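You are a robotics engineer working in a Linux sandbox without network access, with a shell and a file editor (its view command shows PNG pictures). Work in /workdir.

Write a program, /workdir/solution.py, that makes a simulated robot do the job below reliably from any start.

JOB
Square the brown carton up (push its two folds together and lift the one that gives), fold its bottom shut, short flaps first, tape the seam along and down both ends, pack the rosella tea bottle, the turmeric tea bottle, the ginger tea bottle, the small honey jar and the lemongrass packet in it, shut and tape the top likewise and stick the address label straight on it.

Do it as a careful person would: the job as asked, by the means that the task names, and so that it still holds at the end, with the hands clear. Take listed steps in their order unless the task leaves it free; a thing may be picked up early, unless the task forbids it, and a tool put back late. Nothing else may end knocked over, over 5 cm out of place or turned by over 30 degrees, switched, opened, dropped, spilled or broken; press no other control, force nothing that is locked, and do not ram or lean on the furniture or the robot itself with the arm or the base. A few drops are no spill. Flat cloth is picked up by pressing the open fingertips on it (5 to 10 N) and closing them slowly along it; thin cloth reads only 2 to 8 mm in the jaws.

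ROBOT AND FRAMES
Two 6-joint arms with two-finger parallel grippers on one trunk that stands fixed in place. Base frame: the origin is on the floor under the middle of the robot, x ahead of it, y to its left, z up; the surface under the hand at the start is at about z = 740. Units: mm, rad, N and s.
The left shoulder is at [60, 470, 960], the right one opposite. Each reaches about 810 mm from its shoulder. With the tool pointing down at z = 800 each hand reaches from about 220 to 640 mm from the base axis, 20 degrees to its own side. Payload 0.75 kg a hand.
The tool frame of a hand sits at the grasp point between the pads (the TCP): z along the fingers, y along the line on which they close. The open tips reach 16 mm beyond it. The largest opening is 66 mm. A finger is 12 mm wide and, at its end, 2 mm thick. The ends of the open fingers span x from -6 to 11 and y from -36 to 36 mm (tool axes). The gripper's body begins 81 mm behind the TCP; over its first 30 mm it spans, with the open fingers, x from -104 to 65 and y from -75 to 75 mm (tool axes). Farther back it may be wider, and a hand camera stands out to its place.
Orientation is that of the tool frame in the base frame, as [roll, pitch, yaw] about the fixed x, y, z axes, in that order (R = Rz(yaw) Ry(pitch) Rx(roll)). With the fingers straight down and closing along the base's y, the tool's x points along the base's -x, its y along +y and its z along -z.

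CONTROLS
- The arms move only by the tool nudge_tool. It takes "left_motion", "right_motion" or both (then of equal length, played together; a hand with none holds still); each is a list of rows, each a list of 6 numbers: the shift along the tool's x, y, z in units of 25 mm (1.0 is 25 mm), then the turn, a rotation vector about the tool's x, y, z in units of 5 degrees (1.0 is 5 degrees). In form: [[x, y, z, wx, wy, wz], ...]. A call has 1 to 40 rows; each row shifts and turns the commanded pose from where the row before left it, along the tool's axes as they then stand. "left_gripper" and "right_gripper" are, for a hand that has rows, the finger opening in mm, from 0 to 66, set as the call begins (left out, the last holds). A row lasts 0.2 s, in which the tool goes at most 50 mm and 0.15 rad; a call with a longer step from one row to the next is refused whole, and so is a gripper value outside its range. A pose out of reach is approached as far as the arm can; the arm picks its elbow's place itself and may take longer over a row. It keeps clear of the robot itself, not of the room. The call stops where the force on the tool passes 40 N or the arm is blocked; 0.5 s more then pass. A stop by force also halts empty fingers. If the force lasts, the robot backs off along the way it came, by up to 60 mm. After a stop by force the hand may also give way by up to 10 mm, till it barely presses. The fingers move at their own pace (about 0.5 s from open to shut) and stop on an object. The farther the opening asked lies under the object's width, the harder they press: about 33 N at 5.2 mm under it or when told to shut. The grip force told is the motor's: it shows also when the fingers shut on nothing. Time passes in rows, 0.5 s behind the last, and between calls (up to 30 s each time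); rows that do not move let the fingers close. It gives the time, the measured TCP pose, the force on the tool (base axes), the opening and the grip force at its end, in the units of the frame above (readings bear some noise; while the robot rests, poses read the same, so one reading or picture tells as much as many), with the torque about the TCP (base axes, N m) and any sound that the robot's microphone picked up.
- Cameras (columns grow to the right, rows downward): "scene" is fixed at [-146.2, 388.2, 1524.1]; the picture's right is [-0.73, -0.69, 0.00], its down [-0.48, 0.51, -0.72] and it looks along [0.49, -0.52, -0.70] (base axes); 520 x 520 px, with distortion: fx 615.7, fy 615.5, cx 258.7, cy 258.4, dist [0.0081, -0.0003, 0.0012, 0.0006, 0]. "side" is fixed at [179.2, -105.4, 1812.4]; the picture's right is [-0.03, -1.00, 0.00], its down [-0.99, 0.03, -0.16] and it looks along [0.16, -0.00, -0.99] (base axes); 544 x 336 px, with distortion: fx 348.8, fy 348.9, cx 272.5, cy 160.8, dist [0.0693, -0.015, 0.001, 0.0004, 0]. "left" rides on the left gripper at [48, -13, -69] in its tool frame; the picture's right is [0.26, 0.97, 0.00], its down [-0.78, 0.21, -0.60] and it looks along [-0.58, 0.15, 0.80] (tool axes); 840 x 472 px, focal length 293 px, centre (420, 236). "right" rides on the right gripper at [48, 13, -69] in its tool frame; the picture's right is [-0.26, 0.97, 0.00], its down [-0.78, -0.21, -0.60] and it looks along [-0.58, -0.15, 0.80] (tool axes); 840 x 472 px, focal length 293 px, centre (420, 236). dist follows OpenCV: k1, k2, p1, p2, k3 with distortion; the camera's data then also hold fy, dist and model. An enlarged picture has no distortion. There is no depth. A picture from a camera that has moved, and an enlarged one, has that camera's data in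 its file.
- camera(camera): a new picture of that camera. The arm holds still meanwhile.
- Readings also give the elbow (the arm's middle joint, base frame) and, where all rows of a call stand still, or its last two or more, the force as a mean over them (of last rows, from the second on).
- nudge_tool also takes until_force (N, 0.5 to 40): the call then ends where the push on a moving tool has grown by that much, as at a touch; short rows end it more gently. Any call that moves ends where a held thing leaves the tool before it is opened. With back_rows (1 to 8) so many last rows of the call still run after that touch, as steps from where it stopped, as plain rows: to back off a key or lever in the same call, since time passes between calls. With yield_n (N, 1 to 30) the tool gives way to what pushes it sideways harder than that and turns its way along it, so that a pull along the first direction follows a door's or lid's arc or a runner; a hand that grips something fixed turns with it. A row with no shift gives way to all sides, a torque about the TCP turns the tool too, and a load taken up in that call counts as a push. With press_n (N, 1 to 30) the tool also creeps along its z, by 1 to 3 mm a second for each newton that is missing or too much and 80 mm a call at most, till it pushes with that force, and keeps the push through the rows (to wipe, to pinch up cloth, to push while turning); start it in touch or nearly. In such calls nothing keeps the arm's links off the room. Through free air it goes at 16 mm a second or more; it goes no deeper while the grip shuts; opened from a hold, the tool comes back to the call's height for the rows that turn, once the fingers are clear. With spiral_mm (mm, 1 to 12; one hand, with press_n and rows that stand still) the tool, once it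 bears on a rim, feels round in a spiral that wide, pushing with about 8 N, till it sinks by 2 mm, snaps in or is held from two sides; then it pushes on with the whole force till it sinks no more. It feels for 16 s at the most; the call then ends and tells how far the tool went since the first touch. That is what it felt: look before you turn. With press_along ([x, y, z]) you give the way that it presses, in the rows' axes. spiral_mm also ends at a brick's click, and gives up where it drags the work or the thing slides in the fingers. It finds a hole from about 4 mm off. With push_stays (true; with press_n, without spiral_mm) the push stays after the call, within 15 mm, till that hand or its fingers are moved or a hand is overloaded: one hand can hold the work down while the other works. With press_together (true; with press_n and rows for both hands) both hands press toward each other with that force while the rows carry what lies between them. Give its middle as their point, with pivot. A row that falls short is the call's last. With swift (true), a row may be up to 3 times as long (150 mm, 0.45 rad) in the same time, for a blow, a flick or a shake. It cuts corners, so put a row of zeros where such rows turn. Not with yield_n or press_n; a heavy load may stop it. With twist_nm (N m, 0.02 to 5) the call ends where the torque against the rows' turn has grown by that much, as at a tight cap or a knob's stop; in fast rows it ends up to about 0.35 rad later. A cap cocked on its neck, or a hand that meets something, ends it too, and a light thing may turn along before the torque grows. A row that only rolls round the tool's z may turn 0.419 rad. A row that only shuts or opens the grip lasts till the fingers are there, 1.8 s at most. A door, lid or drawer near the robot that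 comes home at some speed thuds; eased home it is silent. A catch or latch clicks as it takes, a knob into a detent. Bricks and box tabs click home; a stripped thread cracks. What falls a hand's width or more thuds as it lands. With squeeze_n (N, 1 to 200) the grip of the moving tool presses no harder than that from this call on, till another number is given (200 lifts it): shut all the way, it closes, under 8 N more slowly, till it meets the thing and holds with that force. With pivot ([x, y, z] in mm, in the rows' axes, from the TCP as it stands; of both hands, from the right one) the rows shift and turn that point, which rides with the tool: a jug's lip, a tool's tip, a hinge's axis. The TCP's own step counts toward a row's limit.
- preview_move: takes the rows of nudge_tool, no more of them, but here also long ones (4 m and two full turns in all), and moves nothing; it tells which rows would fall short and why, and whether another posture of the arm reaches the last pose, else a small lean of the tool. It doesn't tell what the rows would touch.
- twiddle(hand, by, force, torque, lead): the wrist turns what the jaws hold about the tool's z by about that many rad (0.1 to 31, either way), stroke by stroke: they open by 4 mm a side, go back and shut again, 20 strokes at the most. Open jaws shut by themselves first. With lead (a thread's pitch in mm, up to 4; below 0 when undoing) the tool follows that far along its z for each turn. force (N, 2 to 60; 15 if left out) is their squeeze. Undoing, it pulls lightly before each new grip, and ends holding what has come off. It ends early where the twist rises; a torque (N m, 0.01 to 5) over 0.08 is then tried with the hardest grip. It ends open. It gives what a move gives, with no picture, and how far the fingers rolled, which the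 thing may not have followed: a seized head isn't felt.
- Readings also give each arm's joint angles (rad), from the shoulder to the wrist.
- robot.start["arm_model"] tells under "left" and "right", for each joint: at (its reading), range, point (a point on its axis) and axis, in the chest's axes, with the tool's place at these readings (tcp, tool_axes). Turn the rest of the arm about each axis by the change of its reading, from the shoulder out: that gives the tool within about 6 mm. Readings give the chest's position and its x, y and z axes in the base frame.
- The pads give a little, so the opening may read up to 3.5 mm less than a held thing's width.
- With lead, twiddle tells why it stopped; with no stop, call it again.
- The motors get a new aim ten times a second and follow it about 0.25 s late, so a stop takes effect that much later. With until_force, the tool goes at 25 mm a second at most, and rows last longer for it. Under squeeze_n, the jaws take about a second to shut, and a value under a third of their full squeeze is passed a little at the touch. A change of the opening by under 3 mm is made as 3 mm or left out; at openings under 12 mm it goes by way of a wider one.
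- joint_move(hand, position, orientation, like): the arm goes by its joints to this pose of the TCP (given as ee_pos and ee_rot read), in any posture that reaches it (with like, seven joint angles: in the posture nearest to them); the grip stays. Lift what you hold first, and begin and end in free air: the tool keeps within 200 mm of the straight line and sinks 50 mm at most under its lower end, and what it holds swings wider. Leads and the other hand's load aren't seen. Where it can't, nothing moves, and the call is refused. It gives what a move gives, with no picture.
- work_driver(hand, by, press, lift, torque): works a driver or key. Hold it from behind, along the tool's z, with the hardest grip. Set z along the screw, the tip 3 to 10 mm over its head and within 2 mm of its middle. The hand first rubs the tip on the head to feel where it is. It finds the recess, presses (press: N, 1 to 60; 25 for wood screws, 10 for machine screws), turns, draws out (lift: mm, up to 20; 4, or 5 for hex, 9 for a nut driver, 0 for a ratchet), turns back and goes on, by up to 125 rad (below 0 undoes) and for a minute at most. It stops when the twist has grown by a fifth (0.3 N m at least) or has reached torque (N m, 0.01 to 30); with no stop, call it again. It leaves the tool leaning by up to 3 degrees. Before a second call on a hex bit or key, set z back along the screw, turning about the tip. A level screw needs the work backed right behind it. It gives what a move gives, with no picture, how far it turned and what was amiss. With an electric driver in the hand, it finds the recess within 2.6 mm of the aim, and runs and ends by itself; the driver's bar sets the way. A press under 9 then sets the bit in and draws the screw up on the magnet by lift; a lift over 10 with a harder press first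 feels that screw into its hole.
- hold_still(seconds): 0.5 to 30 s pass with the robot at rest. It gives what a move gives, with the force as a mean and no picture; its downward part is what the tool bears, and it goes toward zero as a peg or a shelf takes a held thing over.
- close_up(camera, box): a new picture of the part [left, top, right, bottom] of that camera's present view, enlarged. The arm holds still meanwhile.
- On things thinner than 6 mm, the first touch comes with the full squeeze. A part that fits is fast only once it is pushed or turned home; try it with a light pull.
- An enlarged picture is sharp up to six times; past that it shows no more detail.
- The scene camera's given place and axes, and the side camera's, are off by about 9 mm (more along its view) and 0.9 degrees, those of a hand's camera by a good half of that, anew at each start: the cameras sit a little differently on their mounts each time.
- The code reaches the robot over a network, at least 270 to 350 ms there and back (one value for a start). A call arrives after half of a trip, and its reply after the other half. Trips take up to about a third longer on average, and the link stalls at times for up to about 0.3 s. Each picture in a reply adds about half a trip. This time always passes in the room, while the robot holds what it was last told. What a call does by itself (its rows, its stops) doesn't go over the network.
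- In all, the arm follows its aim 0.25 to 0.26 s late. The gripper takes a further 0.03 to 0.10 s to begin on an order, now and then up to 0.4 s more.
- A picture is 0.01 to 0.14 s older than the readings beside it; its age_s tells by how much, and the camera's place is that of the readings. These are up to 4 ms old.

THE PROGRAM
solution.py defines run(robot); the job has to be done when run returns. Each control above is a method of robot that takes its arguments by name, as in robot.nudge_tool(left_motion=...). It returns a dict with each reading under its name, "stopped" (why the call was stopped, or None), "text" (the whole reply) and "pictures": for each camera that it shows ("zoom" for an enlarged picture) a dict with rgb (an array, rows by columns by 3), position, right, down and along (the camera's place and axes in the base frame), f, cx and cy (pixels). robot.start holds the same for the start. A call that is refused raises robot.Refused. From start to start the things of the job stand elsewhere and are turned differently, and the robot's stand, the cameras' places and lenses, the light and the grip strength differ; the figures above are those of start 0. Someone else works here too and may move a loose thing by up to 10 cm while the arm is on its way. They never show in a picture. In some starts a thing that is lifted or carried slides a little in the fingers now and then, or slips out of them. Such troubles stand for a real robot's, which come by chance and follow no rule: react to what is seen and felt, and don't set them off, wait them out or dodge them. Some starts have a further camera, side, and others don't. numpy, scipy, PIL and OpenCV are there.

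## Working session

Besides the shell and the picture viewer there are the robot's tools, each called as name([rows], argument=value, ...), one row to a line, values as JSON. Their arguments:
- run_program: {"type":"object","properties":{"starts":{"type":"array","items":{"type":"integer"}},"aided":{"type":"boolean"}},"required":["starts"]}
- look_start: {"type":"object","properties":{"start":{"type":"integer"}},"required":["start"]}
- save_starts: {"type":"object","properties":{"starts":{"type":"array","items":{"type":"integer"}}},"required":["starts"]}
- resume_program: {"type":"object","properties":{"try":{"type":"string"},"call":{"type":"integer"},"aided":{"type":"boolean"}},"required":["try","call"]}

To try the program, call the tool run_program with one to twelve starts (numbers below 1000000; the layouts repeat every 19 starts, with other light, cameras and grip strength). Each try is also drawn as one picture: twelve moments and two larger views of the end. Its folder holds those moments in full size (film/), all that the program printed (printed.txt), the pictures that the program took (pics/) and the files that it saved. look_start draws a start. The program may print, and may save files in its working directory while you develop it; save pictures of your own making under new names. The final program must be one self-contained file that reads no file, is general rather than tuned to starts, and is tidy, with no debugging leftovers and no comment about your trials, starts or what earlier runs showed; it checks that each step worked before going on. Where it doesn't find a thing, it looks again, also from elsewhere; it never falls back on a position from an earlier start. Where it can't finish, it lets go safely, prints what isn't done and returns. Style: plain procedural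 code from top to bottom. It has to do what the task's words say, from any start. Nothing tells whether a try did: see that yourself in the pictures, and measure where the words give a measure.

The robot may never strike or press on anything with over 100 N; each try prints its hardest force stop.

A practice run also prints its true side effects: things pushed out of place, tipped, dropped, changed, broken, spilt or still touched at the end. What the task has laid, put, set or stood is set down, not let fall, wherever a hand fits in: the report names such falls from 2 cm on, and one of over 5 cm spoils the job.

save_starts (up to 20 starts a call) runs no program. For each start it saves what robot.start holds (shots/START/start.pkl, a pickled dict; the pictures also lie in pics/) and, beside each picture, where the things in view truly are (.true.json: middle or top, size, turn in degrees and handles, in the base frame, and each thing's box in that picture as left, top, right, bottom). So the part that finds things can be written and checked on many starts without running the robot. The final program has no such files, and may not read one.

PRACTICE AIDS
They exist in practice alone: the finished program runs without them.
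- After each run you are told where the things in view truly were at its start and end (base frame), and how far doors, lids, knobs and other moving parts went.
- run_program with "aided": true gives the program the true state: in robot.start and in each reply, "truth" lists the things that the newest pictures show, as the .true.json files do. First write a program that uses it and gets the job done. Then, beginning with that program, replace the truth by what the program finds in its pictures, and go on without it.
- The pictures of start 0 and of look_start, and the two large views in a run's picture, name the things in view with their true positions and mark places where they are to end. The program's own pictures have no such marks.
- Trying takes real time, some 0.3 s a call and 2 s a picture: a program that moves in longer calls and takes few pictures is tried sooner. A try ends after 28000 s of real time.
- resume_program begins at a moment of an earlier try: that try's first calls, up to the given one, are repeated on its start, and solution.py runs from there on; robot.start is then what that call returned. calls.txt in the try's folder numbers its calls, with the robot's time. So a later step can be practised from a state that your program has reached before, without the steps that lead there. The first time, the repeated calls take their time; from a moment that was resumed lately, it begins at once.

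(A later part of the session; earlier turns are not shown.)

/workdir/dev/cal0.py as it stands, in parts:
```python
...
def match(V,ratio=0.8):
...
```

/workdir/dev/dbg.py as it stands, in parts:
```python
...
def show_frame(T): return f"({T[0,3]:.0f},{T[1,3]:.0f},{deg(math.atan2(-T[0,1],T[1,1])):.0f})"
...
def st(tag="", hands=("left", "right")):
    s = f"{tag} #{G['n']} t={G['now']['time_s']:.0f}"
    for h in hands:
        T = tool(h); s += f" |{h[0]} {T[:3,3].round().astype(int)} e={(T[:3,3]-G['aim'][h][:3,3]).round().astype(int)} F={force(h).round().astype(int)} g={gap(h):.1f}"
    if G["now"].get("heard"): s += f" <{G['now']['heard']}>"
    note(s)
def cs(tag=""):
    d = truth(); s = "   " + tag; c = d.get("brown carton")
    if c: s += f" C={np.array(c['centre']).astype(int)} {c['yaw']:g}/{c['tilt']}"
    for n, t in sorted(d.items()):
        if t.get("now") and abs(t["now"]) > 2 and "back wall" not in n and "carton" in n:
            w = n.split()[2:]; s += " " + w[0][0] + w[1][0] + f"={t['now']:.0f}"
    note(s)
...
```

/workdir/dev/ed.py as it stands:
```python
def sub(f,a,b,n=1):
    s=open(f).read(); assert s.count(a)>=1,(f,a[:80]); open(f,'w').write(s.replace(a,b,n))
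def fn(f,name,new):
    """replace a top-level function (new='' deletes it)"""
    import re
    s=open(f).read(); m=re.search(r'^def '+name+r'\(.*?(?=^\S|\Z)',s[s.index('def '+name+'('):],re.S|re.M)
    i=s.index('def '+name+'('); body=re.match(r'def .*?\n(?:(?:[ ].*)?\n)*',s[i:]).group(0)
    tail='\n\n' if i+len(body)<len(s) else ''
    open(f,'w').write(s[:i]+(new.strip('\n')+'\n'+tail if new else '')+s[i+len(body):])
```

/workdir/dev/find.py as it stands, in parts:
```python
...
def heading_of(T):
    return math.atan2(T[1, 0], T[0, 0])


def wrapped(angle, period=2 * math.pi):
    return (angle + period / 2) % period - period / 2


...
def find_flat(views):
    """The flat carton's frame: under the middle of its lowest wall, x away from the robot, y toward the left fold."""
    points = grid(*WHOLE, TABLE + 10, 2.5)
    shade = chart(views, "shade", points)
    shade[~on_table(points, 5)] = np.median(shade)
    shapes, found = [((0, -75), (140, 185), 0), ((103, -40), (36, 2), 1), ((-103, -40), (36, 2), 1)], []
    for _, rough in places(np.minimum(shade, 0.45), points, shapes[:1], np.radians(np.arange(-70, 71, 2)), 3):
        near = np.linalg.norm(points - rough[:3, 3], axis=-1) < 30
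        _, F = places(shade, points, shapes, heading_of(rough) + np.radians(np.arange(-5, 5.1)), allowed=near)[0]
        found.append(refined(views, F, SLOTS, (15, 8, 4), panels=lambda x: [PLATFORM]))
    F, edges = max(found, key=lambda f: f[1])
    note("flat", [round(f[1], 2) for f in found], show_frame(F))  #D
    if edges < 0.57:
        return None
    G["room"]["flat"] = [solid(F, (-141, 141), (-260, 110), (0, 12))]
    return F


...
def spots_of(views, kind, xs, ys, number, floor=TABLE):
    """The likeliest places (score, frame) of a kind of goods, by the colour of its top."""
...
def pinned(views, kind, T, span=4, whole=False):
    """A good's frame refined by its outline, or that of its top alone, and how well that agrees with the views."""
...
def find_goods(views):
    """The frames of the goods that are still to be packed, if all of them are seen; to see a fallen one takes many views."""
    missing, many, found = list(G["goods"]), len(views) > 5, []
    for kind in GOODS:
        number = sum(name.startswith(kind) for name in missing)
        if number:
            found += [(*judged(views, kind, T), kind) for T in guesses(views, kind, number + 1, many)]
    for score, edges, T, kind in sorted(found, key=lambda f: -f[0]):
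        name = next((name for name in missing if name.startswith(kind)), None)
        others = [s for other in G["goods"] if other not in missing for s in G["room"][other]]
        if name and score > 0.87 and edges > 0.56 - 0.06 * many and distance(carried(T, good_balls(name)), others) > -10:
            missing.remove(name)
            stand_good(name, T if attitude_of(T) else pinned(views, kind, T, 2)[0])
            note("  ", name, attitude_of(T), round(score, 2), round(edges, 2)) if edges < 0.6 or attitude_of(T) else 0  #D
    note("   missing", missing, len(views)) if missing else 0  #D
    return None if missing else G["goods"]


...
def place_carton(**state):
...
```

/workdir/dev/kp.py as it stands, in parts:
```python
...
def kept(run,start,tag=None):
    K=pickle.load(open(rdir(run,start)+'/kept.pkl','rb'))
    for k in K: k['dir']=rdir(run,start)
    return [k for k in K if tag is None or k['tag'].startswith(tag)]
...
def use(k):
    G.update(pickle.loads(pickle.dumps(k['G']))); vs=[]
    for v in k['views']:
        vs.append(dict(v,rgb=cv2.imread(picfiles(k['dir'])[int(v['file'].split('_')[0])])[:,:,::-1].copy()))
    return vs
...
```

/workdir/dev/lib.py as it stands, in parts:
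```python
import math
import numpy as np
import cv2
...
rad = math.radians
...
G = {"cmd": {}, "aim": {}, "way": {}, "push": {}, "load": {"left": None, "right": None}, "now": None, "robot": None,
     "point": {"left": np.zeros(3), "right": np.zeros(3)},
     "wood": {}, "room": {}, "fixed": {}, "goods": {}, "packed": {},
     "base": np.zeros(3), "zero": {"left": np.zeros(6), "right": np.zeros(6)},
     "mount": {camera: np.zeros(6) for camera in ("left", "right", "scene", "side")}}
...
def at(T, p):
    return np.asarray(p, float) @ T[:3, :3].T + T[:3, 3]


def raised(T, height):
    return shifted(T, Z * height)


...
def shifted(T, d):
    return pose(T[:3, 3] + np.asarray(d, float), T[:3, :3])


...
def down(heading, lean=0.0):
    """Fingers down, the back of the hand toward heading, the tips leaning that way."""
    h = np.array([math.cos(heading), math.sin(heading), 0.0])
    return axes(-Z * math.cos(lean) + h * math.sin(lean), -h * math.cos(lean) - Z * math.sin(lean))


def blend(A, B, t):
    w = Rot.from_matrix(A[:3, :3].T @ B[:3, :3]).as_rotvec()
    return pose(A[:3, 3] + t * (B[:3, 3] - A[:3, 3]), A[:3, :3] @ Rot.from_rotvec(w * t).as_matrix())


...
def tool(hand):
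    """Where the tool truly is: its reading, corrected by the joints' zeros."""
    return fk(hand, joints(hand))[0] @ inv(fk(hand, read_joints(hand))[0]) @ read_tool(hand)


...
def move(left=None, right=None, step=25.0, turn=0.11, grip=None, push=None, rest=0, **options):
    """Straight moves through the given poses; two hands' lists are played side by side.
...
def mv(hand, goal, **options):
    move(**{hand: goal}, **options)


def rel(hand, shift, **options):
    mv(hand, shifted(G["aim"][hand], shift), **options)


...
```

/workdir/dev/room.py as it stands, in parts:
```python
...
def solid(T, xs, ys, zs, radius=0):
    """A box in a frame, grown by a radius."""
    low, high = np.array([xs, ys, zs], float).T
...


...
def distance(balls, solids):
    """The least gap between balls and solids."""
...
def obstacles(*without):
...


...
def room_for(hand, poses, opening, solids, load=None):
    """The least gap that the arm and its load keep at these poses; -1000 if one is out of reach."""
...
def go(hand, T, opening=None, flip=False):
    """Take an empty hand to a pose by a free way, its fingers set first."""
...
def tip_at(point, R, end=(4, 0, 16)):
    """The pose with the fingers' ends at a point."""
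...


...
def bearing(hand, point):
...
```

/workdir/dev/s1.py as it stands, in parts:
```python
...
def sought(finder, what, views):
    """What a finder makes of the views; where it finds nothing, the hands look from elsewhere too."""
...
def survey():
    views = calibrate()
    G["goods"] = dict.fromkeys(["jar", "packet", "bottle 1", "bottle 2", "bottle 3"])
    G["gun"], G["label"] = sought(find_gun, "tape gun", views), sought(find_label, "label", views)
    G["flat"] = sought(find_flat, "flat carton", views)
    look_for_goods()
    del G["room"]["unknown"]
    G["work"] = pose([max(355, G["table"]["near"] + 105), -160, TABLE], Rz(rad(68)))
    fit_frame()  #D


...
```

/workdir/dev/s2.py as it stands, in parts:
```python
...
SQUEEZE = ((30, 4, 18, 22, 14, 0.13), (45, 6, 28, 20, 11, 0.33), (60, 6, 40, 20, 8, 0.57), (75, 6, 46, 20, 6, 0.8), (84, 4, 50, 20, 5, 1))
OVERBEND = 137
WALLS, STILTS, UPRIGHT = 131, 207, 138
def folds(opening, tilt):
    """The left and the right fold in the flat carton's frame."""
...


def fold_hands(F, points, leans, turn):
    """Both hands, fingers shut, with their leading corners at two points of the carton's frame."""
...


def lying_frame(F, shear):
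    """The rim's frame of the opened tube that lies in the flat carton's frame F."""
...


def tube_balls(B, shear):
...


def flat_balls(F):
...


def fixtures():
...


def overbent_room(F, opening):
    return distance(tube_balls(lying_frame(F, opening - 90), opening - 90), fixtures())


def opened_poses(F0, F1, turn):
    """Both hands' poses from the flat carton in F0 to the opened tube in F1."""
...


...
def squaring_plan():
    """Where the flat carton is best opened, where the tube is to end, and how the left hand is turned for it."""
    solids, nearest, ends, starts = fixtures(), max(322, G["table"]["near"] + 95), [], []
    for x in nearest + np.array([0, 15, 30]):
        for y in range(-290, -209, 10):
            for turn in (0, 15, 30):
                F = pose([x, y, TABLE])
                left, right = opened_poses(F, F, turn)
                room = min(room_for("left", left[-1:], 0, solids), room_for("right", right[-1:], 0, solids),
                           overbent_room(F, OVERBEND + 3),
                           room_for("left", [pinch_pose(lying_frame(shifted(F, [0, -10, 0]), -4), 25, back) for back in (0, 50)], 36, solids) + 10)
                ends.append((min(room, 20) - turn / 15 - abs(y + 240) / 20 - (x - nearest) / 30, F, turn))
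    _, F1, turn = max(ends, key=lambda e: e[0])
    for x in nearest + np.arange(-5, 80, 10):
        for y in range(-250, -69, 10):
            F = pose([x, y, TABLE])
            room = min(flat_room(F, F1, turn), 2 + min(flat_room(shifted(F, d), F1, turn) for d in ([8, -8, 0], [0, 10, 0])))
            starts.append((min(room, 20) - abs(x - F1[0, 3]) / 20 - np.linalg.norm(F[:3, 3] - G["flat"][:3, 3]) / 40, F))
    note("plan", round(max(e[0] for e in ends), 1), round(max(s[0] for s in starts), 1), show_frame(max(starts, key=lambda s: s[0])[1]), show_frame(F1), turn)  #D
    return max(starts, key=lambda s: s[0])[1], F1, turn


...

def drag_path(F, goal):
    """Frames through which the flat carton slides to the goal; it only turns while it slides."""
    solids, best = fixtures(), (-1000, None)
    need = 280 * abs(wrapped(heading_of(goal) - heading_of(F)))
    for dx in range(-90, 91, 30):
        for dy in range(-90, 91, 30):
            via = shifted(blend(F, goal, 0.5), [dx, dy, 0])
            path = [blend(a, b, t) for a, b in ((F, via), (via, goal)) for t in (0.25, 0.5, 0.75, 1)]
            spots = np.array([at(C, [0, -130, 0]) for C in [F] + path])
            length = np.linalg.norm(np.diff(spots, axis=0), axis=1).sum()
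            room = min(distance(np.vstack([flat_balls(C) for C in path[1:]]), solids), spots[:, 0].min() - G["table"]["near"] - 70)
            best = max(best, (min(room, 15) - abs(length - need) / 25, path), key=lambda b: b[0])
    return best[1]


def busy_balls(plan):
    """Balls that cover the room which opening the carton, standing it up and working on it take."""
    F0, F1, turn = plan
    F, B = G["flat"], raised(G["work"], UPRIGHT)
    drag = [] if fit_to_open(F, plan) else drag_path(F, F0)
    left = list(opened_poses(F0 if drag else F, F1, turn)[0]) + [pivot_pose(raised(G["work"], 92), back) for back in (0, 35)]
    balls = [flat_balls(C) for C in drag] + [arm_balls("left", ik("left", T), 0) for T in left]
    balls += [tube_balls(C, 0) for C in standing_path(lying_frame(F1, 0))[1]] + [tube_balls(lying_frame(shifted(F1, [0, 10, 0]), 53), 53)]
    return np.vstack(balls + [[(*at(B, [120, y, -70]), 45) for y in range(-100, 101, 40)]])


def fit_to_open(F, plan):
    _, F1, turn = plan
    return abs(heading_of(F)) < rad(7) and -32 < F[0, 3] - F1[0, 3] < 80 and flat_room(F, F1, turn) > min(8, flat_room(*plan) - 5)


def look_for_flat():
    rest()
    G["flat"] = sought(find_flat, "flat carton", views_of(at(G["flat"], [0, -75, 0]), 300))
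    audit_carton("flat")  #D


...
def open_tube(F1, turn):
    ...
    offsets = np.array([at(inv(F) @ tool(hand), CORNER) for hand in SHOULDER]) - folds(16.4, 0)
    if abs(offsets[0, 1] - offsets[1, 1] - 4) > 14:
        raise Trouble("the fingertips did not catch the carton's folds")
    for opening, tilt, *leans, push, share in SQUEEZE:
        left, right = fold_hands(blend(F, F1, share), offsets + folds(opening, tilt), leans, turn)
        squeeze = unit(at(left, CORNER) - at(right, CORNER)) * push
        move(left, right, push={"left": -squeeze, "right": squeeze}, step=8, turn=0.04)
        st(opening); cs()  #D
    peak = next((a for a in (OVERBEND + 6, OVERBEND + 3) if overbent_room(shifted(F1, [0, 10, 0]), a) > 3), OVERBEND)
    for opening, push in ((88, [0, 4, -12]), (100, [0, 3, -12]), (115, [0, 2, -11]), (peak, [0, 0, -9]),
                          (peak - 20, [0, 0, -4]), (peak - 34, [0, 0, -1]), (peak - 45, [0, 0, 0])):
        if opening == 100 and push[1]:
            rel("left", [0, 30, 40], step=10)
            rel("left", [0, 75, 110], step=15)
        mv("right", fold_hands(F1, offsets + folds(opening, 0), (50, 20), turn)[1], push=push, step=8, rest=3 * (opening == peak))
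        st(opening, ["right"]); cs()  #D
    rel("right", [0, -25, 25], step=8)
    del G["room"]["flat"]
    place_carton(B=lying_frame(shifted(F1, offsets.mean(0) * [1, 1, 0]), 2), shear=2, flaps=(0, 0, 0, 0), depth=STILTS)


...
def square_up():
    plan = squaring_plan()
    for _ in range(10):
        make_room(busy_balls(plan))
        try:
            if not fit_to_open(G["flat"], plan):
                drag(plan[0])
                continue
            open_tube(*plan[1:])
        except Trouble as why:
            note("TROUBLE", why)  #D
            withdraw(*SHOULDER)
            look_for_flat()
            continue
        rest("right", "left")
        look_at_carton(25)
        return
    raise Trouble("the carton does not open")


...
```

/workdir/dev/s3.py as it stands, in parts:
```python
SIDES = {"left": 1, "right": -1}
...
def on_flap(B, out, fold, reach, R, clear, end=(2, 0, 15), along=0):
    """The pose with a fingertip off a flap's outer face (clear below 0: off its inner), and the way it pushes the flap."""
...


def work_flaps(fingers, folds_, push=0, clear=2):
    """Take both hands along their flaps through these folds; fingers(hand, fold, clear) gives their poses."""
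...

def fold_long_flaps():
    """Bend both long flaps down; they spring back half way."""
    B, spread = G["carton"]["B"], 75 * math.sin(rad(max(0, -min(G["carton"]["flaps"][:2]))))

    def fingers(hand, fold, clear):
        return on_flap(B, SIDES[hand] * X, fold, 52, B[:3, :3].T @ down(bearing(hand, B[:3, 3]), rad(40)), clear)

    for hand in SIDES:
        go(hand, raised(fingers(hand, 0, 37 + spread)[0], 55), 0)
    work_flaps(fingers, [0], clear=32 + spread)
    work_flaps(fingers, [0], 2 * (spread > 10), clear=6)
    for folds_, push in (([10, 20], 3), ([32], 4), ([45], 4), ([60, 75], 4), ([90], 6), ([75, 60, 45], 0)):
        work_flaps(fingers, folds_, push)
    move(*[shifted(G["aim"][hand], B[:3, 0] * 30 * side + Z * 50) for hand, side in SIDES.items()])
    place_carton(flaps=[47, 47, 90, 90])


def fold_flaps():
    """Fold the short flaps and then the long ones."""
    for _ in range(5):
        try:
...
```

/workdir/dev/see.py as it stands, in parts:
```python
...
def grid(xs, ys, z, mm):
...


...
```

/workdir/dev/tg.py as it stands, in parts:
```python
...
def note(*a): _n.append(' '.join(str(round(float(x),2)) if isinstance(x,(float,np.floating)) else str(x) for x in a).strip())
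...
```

```bash
cd /workdir/dev; python3 - <<'EOF'
from ed import *
# 1
sub('find.py','if name and score > 0.87 and edges > 0.56 - 0.06 * many and distance(','sure = score > 0.8 if many else score > 0.92 and edges > 0.53\n        if name and sure and distance(')
# 2
sub('s2.py','OVERBEND = 137','OVERBEND = 136')
sub('s2.py','overbent_room(F, OVERBEND + 3),','distance(overbent_balls(F), solids),')
fn('s2.py','overbent_room','''
def overbent_balls(F):
    return tube_balls(lying_frame(F, OVERBEND - 88), OVERBEND - 88)
''')
sub('s2.py','[tube_balls(lying_frame(shifted(F1, [0, 10, 0]), 53), 53)]','[overbent_balls(shifted(F1, [0, 15, 0]))]')
fn('s2.py','drag_path','''
def drag_path(F, goal):
    """Frames through which the flat carton slides to the goal in two legs; it only turns while it slides crosswise."""
    solids, best = fixtures(), (-1000, None)
    need = 450 * abs(wrapped(heading_of(goal) - heading_of(F)))
    for shift in grid((-90, 91), (-90, 91), 0, 22.5).reshape(-1, 3):
        via = shifted(blend(F, goal, 0.5), shift)
        across = np.abs([(via - F)[:3, 3] @ F[:3, 0], (goal - via)[:3, 3] @ goal[:3, 0]]) + 1
        via[:3, :3] = blend(F, goal, across[0] / across.sum())[:3, :3]
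        path = [blend(a, b, t) for a, b in ((F, via), (via, goal)) for t in (0.25, 0.5, 0.75, 1)]
        room = min(distance(np.vstack([flat_balls(C) for C in path[1:]]), solids), at(via, [0, -75, 0])[0] - G["table"]["near"] - 70)
        best = max(best, (min(room, 15) - max(0, need - across.sum()) / 15 - np.linalg.norm(shift) / 50, path), key=lambda b: b[0])
    return best[1]
''')
sub('s2.py','abs(heading_of(F)) < rad(7)','abs(heading_of(F)) < rad(8)')
fn('s2.py','drag','''
def drag(leg):
    """Slide the flat carton through these frames under the right hand's open fingertips, set where it trails round as it should."""
    F = G["flat"]
    across, turn = (leg[-1] - F)[:3, 3] @ leg[1][:3, 0], wrapped(heading_of(leg[-1]) - heading_of(F))
    points = [[0, off - 75, 9] for off in sorted((-140, -55, 0, 95, 145), key=lambda off: abs(turn + across * off / (off ** 2 + 60000)) + abs(off + 55) / 9000)]
    holds_ = [tip_at(p, F[:3, :3].T @ down(bearing("right", at(leg[1], p)))) for p in points]
    D = max(holds_, key=lambda D: min(8, room_for("right", [C @ D for C in [F] + leg], 66, obstacles("table", "flat"))))
    note("drag", show_frame(F), show_frame(leg[-1]), round(across), D[1, 3].round())  #D
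    go("right", raised(F @ D, 50), 66)
    mv("right", raised(F @ D, 13), step=12)
    mv("right", F @ D, step=3)
    D = raised(D, (tool("right") - F @ D)[2, 3])
    mv("right", F @ D, push=-10 * Z, rest=3)
    way = ((leg[-1] - F) @ D)[:3, 3]
    mv("right", [C @ D for C in leg], push=4.5 * way / max(10, np.linalg.norm(way)) - 10 * Z, step=6, turn=0.03)
    st("dragged", ["right"])  #D
    rel("right", [0, 0, 0], rest=2)
    rel("right", [0, 0, 60], step=10)
    lay_flat(leg[-1])
''')
sub('find.py','''    G["room"]["flat"] = [solid(F, (-141, 141), (-260, 110), (0, 12))]
    return F
''','''    lay_flat(F)
    return F


def lay_flat(F):
    G["flat"], G["room"]["flat"] = F, [solid(F, (-141, 141), (-260, 110), (0, 12))]
''')
sub('s2.py','    G["flat"] = sought(find_flat, "flat carton", views_of','    sought(find_flat, "flat carton", views_of')
sub('s1.py','    G["flat"] = sought(find_flat,','    sought(find_flat,')
sub('s2.py','''    peak = next((a for a in (OVERBEND + 6, OVERBEND + 3) if overbent_room(shifted(F1, [0, 10, 0]), a) > 3), OVERBEND)
    for opening, push in ((88, [0, 4, -12]), (100, [0, 3, -12]), (115, [0, 2, -11]), (peak, [0, 0, -9]),
                          (peak - 20, [0, 0, -4]), (peak - 34, [0, 0, -1]), (peak - 45, [0, 0, 0])):
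        if opening == 100 and push[1]:
            rel("left", [0, 30, 40], step=10)
            rel("left", [0, 75, 110], step=15)
        mv("right", fold_hands(F1, offsets + folds(opening, 0), (50, 20), turn)[1], push=push, step=8, rest=3 * (opening == peak))
        st(opening, ["right"]); cs()  #D
    rel("right", [0, -25, 25], step=8)
''','''    for opening, push in BEND_OVER:
        if opening == 100:
            rel("left", [0, 30, 40], step=10)
            rel("left", [0, 75, 110], step=15)
        with contextlib.suppress(Trouble):
            mv("right", fold_hands(F1, offsets + folds(opening, 0), (50, 20), turn)[1], push=push, step=8 - 4 * (opening == OVERBEND))
        st(opening, ["right"]); cs()  #D
    rel("right", [0, -25, 25], step=8)
''')
sub('s2.py','OVERBEND = 136\n','''OVERBEND = 136
# Opening of the tube, and the right hand's push (N), as it is bent past square and eased back.
BEND_OVER = ((88, (0, 4, -12)), (100, (0, 3, -12)), (115, (0, 2, -11)), (128, (0, 1, -10)), (OVERBEND, (0, 0, -9)),
             (116, (0, 0, -4)), (102, (0, 0, -1)), (92, (0, 0, 0)))
''')
sub('lib.py','import math\n','import contextlib\nimport math\n')
sub('s2.py','''                drag(plan[0])
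                continue
''','''                path = drag_path(G["flat"], plan[0])
                drag(path[:4])
                drag(path[4:])
                look_for_flat()
                continue
''')
sub('s2.py','''    drag = [] if fit_to_open(F, plan) else drag_path(F, F0)
    left = list(opened_poses(F0 if drag else F, F1, turn)[0])''','''    path = [] if fit_to_open(F, plan) else drag_path(F, F0)
    left = list(opened_poses(F0 if path else F, F1, turn)[0])''')
sub('s2.py','[flat_balls(C) for C in drag]','[flat_balls(C) for C in path]')
# 6
fn('s3.py','fold_long_flaps','''
def fold_long_flaps():
    """Bend both long flaps down, the one that lags by a longer lever; they spring back half way."""
    B, flaps = G["carton"]["B"], dict(zip(SIDES, G["carton"]["flaps"]))
    spread, lead = 75 * math.sin(rad(max(0, -min(flaps.values())))), np.clip((flaps["left"] - flaps["right"]) / 3, -9, 9)
    strength = 4 if spread > 10 else 6

    def fingers(hand, fold, clear):
        R = B[:3, :3].T @ down(bearing(hand, B[:3, 3]), rad(40))
        return on_flap(B, SIDES[hand] * X, fold + max(0, flaps[hand]) * (1 - fold / 90), 53 - SIDES[hand] * lead, R, clear)

    for hand in SIDES:
        go(hand, raised(fingers(hand, 0, 37 + spread)[0], 55), 0)
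    work_flaps(fingers, [0], clear=32 + spread)
    work_flaps(fingers, [0], 2 * (spread > 10), clear=6)
    for folds_, push in (([10, 20], strength - 1), ([32], strength), ([45], strength), ([60, 75], strength), ([90], 6), ([75, 60, 45], 0)):
        work_flaps(fingers, folds_, push)
    move(*[shifted(G["aim"][hand], B[:3, 0] * 30 * side + Z * 50) for hand, side in SIDES.items()])
    place_carton(flaps=[47, 47, 90, 90])
''')
EOF
for s in 10 15 1 11; do ./lg 080 $s 1 1 | grep -A1 -E "^(115|13[0-9]|14[0-9]|9[0-9]) " | grep -v "^--" | cut -c1-150; ./lg 080 $s 1 1 | grep "^carton" | cut -c1-150; done; cat lf.py | head -20
```

```text
115 #216 t=455 |r [363 -280 890] e=[-1 6 -1] F=[2 2 9] g=0.0
 C=[365 -237 742] -91.5/0 lw=121
115 #141 t=311 |r [335 -280 888] e=[-1 6 -1] F=[2 2 10] g=0.0
 C=[337 -239 742] -92/0 lw=121 rw=121
115 #153 t=326 |r [355 -283 885] e=[-2 3 -5] F=[2 0 4] g=0.0
 C=[364 -232 742] -92.4/0 lw=120 rw=120
143 #154 t=329 |r [357 -236 843] e=[0 -7 -1] F=[-7 -9 15] g=0.0
 C=[370 -199 742] -96.4/0 lw=135 rw=135
98 #157 t=335 |r [358 -328 903] e=[0 0 0] F=[7 2 -2] g=0.0
 C=[373 -183 742] -96.4/0 lw=84 rw=84
carton 0.42 #171 (305,-204,-6) shear 8 flaps [0 0 0 0] | off [-4.8 -38.9 0.4] yaw -0.0 th 84 [0.1, 0.1, 0.0, -0.0]
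carton 0.51 #171 (306,-184,-7) shear -7 flaps [0 0 0 0] | off [-1.2 2. 0.3] yaw -0.2 th 84 [0.1, 0.1, 0.0, -0.0]
115 #206 t=415 |r [331 -250 889] e=[-1 6 0] F=[0 3 12] g=0.0
 C=[327 -206 742] -91.6/0 lw=120 rw=120
143 #207 t=418 |r [338 -202 851] e=[5 -2 8] F=[-10 -13 31] g=0.0
 C=[337 -175 742] -95.6/0 lw=135 rw=135
98 #210 t=424 |r [334 -298 901] e=[1 0 0] F=[7 3 -2] g=0.0
 C=[339 -165 742] -95.6/0 lw=85 rw=85
carton 0.49 #224 (273,-165,-6) shear -5 flaps [0 0 0 0] | off [-0.9 0.1 -0.1] yaw -0.1 th 84 [0.1, 0.0, 0.0, -0.0]
#!/usr/bin/env python3
"""lf.py run...: the long flaps' split while they are folded"""
import sys,glob,re
for run in sys.argv[1:]:
  for d in sorted(glob.glob(f'/workdir/runs/{int(run):03d}_start*')):
    L=open(d+'/log.txt').read().split('\n'); step=0
    for i,l in enumerate(L):
        if l.startswith('=='): step=int(l.split()[1])
        if l.startswith('fold 32 '):
            out=[]; j=i
            while not L[j].startswith('fold 0'): j-=1
            c0=None
            for k in range(j,i+10):
                if L[k].startswith('fold') and 'C=' in L[k+1]:
                    v=dict(re.findall(r'(\w+)=(-?\d+)',L[k+1])); e='b' if step==3 else 't'
                    c=[float(x) for x in re.search(r'C=\[([^\]]*)\]',L[k+1]).group(1).split()]; y=float(re.search(r'\] *(-?[\d.]+)/',L[k+1]).group(1))
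                    if c0 is None: c0=c;y0=y; out.append(f"sh {v.get('l'+e)},{v.get('r'+e)} w{v.get('lw')}"); continue
                    b=re.search(r'behind \[([^\]]*)\]',L[k]).group(1).replace('.','').split()
                    out.append(f"{L[k].split()[1]}: {v.get('b'+e,0)}/{v.get('f'+e,0)} b{b[0]},{b[1]} d{(c[0]-c0[0])*.375+(c[1]-c0[1])*.927:.0f} y{y-y0:.0f}")
            print(d[-11:].replace('_start','/').lstrip('/'),step,' | '.join(out[:5]))
```

```bash
cd /workdir/dev; cat > tl.py <<'EOF'
#!/usr/bin/env python3
exec(open('/workdir/dev/kp.py').read())
run=int(sys.argv[1])
for s in map(int,sys.argv[2:]):
    out=[]
    for k in kept(run,s,'last')[:12]:
        v=use(k); kind=k['tag'].split()[1]; hand=k['views'][0]['file'].split('_')[1]; p=G['aim'][hand][:3,3]
        T=min((T for n,T in G['goods'].items() if n.startswith(kind)),key=lambda T:np.linalg.norm((T[:3,3]-p)[:2]))
        ts=[t for n,t in k['truth'].items() if n.endswith(kind)]
        t=min(ts,key=lambda t:np.linalg.norm((t['centre']-T[:3,3])[:2]))['centre'][:2] if ts else np.zeros(2)
        c,seen=spots_of(v,kind,*(T[:2,3:]+[-64,64]),1)[0]
        a,ea=pinned(v,kind,seen); b,eb=pinned(v,kind,T,7)
        fake=max(pinned(v,kind,shifted(T,d),7)[1] for d in ([25,0,0],[-25,0,0],[0,25,0],[0,-25,0],[14,14,0],[-14,-14,0]))
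        d=lambda F:np.linalg.norm(F[:2,3]-t)
        out.append(f"{kind[0]}{d(T):.0f}:c{c*100:.0f} {ea*100:.0f}/{d(a):.0f} {eb*100:.0f}/{d(b):.0f} f{fake*100:.0f}")
    print(s,' | '.join(out),flush=True)
EOF
chmod +x tl.py; (./tl.py 80 1 4 5 6 7 9 &  ./tl.py 80 10 11 12 13 15 18; wait); sed -n '/^def nudged/,/^$/p;/^def refined/,/^$/p;/^def grid/,/^$/p' see.py cam.py
```

```text
10 b0:c94 80/1 82/1 f54 | b0:c97 80/1 80/1 f55 | b1:c71 80/1 82/1 f43
1 b0:c99 85/0 85/0 f47 | b1:c99 85/1 85/1 f50 | j1:c77 78/0 79/1 f54 | j1:c74 77/1 77/1 f72 | p0:c92 81/1 81/0 f70 | p1:c76 83/1 83/1 f83 | b0:c99 85/0 85/0 f52 | b0:c91 78/1 77/1 f67 | b0:c99 84/1 84/0 f45 | b1:c100 82/1 82/1 f55 | b1:c96 77/2 77/2 f64 | b0:c77 82/1 83/1 f48
11 j0:c90 79/1 79/1 f39 | b0:c96 83/0 83/0 f55 | b0:c80 82/1 82/1 f57 | j1:c84 81/3 82/3 f42 | p1:c90 80/1 80/1 f66 | p1:c83 74/4 73/4 f74 | b0:c99 83/1 83/1 f42 | b1:c92 75/1 77/2 f56 | b0:c99 81/1 82/0 f45 | b0:c97 72/2 71/2 f56 | b0:c98 82/1 83/1 f40 | b1:c89 72/2 74/2 f58
4 j72:c39 41/3 22/77 f36 | b0:c94 86/2 86/2 f61 | b0:c75 85/2 85/2 f53 | b0:c92 84/2 84/2 f53 | b1:c62 79/3 80/3 f41 | b1:c78 78/4 78/4 f43 | b2:c72 79/3 79/3 f46 | b1:c72 81/3 81/3 f44 | b1:c86 81/3 81/3 f43 | b1:c86 80/3 80/4 f42 | b1:c84 80/3 80/3 f38 | b1:c79 79/3 80/3 f44
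5 j0:c94 80/1 80/1 f35
12 j0:c92 84/1 83/1 f38 | j0:c94 84/1 84/2 f51 | j1:c80 81/3 82/3 f43 | p1:c93 85/0 85/1 f84 | b1:c98 87/1 86/1 f54 | p1:c89 82/1 83/1 f83 | p0:c83 81/2 81/2 f81 | b1:c45 32/64 72/1 f40 | b1:c44 34/67 72/1 f41 | b1:c46 72/1 72/1 f40 | b2:c80 81/3 81/3 f60 | b2:c99 85/1 85/1 f47
6 j1:c91 79/1 79/1 f40 | b0:c59 67/1 67/1 f41 | j1:c91 82/1 82/1 f49 | j0:c71 81/0 81/1 f65
13 b1:c96 85/1 85/1 f62 | j1:c81 78/0 77/0 f38
15 
7 b1:c99 86/0 86/1 f47 | j0:c90 83/2 84/2 f33
18 j1:c86 72/1 74/1 f35 | b2:c85 81/2 81/2 f44
9 b1:c93 87/0 87/0 f45 | j0:c85 79/2 79/2 f39 | b1:c56 36/57 69/1 f43 | b1:c55 42/39 69/1 f45 | b1:c52 34/56 69/1 f42 | b1:c51 44/41 70/1 f45 | b1:c50 47/43 70/1 f44 | b1:c56 46/42 70/1 f44 | b1:c51 46/44 70/2 f45 | b1:c55 45/42 69/1 f44 | b1:c53 36/57 69/1 f44 | b1:c53 46/41 68/1 f43
def grid(xs, ys, z, mm):
    x, y = np.meshgrid(np.arange(*xs, mm), np.arange(*ys, mm), indexing="ij")
    return np.dstack([x, y, np.full(x.shape, float(z))])

def nudged(T, x):
    """The frame shifted on the table and turned about the upright (degrees)."""
    return pose(T[:3, 3] + [x[0], x[1], 0], Rz(rad(x[2]) if len(x) > 2 else 0) @ T[:3, :3])

def refined(views, T, parts, spans, **options):
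    views = sharpest(views, at(T, np.vstack(parts).mean(0)))
    if not views:
        return T, 0
    x, score = fit(views, lambda x: [at(nudged(T, x), part) for part in parts], spans, **options)
    return nudged(T, x), score
```

```bash
cd /workdir/dev; python3 - <<'EOF'
import glob,re
for d in sorted(glob.glob('/workdir/runs/079_start*')+glob.glob('/workdir/runs/080_start*')):
    out=[];cur=None
    for l in open(d+'/log.txt'):
        if l.startswith('took'):
            cur=[l.split()[1][0]+l.split('|')[1][0]]; out.append(cur)
        m=re.match(r'set (\S+) .*e=\[([^\]]*)\] F=\[([^\]]*)\]',l)
        if m and cur is not None and float(m.group(1))<100: cur.append(m.group(2).split()[2])
    print(d[-10:],' | '.join(' '.join(c) for c in out if len(c)>1))
EOF
```

```text
079_start0 jl -2 2 | bl -1 3 | jr -2 -2 4 | pl -1 2 | pr -1 0 2 | br -1 -1 3 | bl -1 6 | br 0 -2 3 | bl -1 1 | br 1 -1 3
079_start1 bl 0 2
79_start12 jl 0 0 1 | jl -1 -1 2 | jl -2 2 | jr -2 -2 3 | pl 1 1 2 | bl -1 -1 2
79_start13 bl 0 3 | jl -2 -2 3
79_start14 jl -2 2 | jr -3 -2 2 | bl 0 -1 2 | pl 0 1 | pr 1 0 1 | bl -1 1 | br -1 0 2 | bl -1 3 | br -3 -2 2 | bl 0 0 1 | br 0 -1 1
79_start16 bl -1 3 | jl -2 -2 2 | jr -2 -1 1 | pl 0 2 | pr 0 0 2 | bl 0 -1 3 | br 0 0 1 | bl -1 2 | bl -1 2 | br -2 -1 1 | bl -1 2 | br 0 0 2
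79_start17 pl 0 1 1 | bl -1 2 | bl 1 1 2
079_start2 bl 0 1 2 | bl -1 -2 1 | jl -2 -2 3 | jl -2 -2 1 | jr -1 -2 -1 | pl -1 1 | pr 0 -1 1 | bl 0 1 | br 0 0 5 | bl -2 2 | br 1 1 1 | bl -2 1 | br 0 0 2
079_start4 
079_start5 jl -3 -3 0
079_start7 bl -2 -2 5
079_start8 bl 0 2 | jl -1 -1 3 | bl 0 1 3 | jl 0 -1 1 | jr 0 -1 3 | pl 0 0 1 | pr 0 1 3 | bl 0 1 | br 0 0 2 | bl 0 1 | br 0 0 3 | bl -1 0 | br 0 0 2
080_start1 bl 0 2 | bl 0 0 2 | jl -1 -1 1 | jr -2 -2 1 | pl 0 0 1 | pr 0 0 4 | bl -1 2 | br 0 -2 1 | bl -1 1 | bl -1 2 | br 0 8 17 -2 4 17 | bl 1 2 | br 0 -1 2 | bl -1 1 | br -1 0 1
80_start10 bl 0 2 | bl 0 0 3 | bl 0 0 2
80_start11 jl -1 1 | bl -1 2 | bl -1 0 1 | jr -1 1 2 | pl 0 0 2 | pr -1 0 2 | bl -2 3 | br -1 0 2 | bl -1 2 | br -1 0 3 | bl 0 2 | br 0 -1 2
80_start12 jl 0 0 1 | jl 0 0 2 | jr -2 -2 3 | pl 1 1 2 | bl -1 -1 2 | pl 1 1 | pr 0 1 1 | bl 0 4 | br 0 -1 4 | bl -1 3 | br -1 -1 5 | bl 0 4 | br 0 1 2
80_start13 bl 0 4 | jl -2 -1 2
80_start15 
80_start18 jl -4 -3 3 | bl 1 0 5
080_start4 bl -3 7 | bl -2 -2 5
080_start5 
080_start6 jl -2 1 | bl -1 -2 2 | jl -1 2
080_start7 bl -2 -2 3 | jl -3 -2 2
080_start9 bl 1 1 2 | jl -3 2
```

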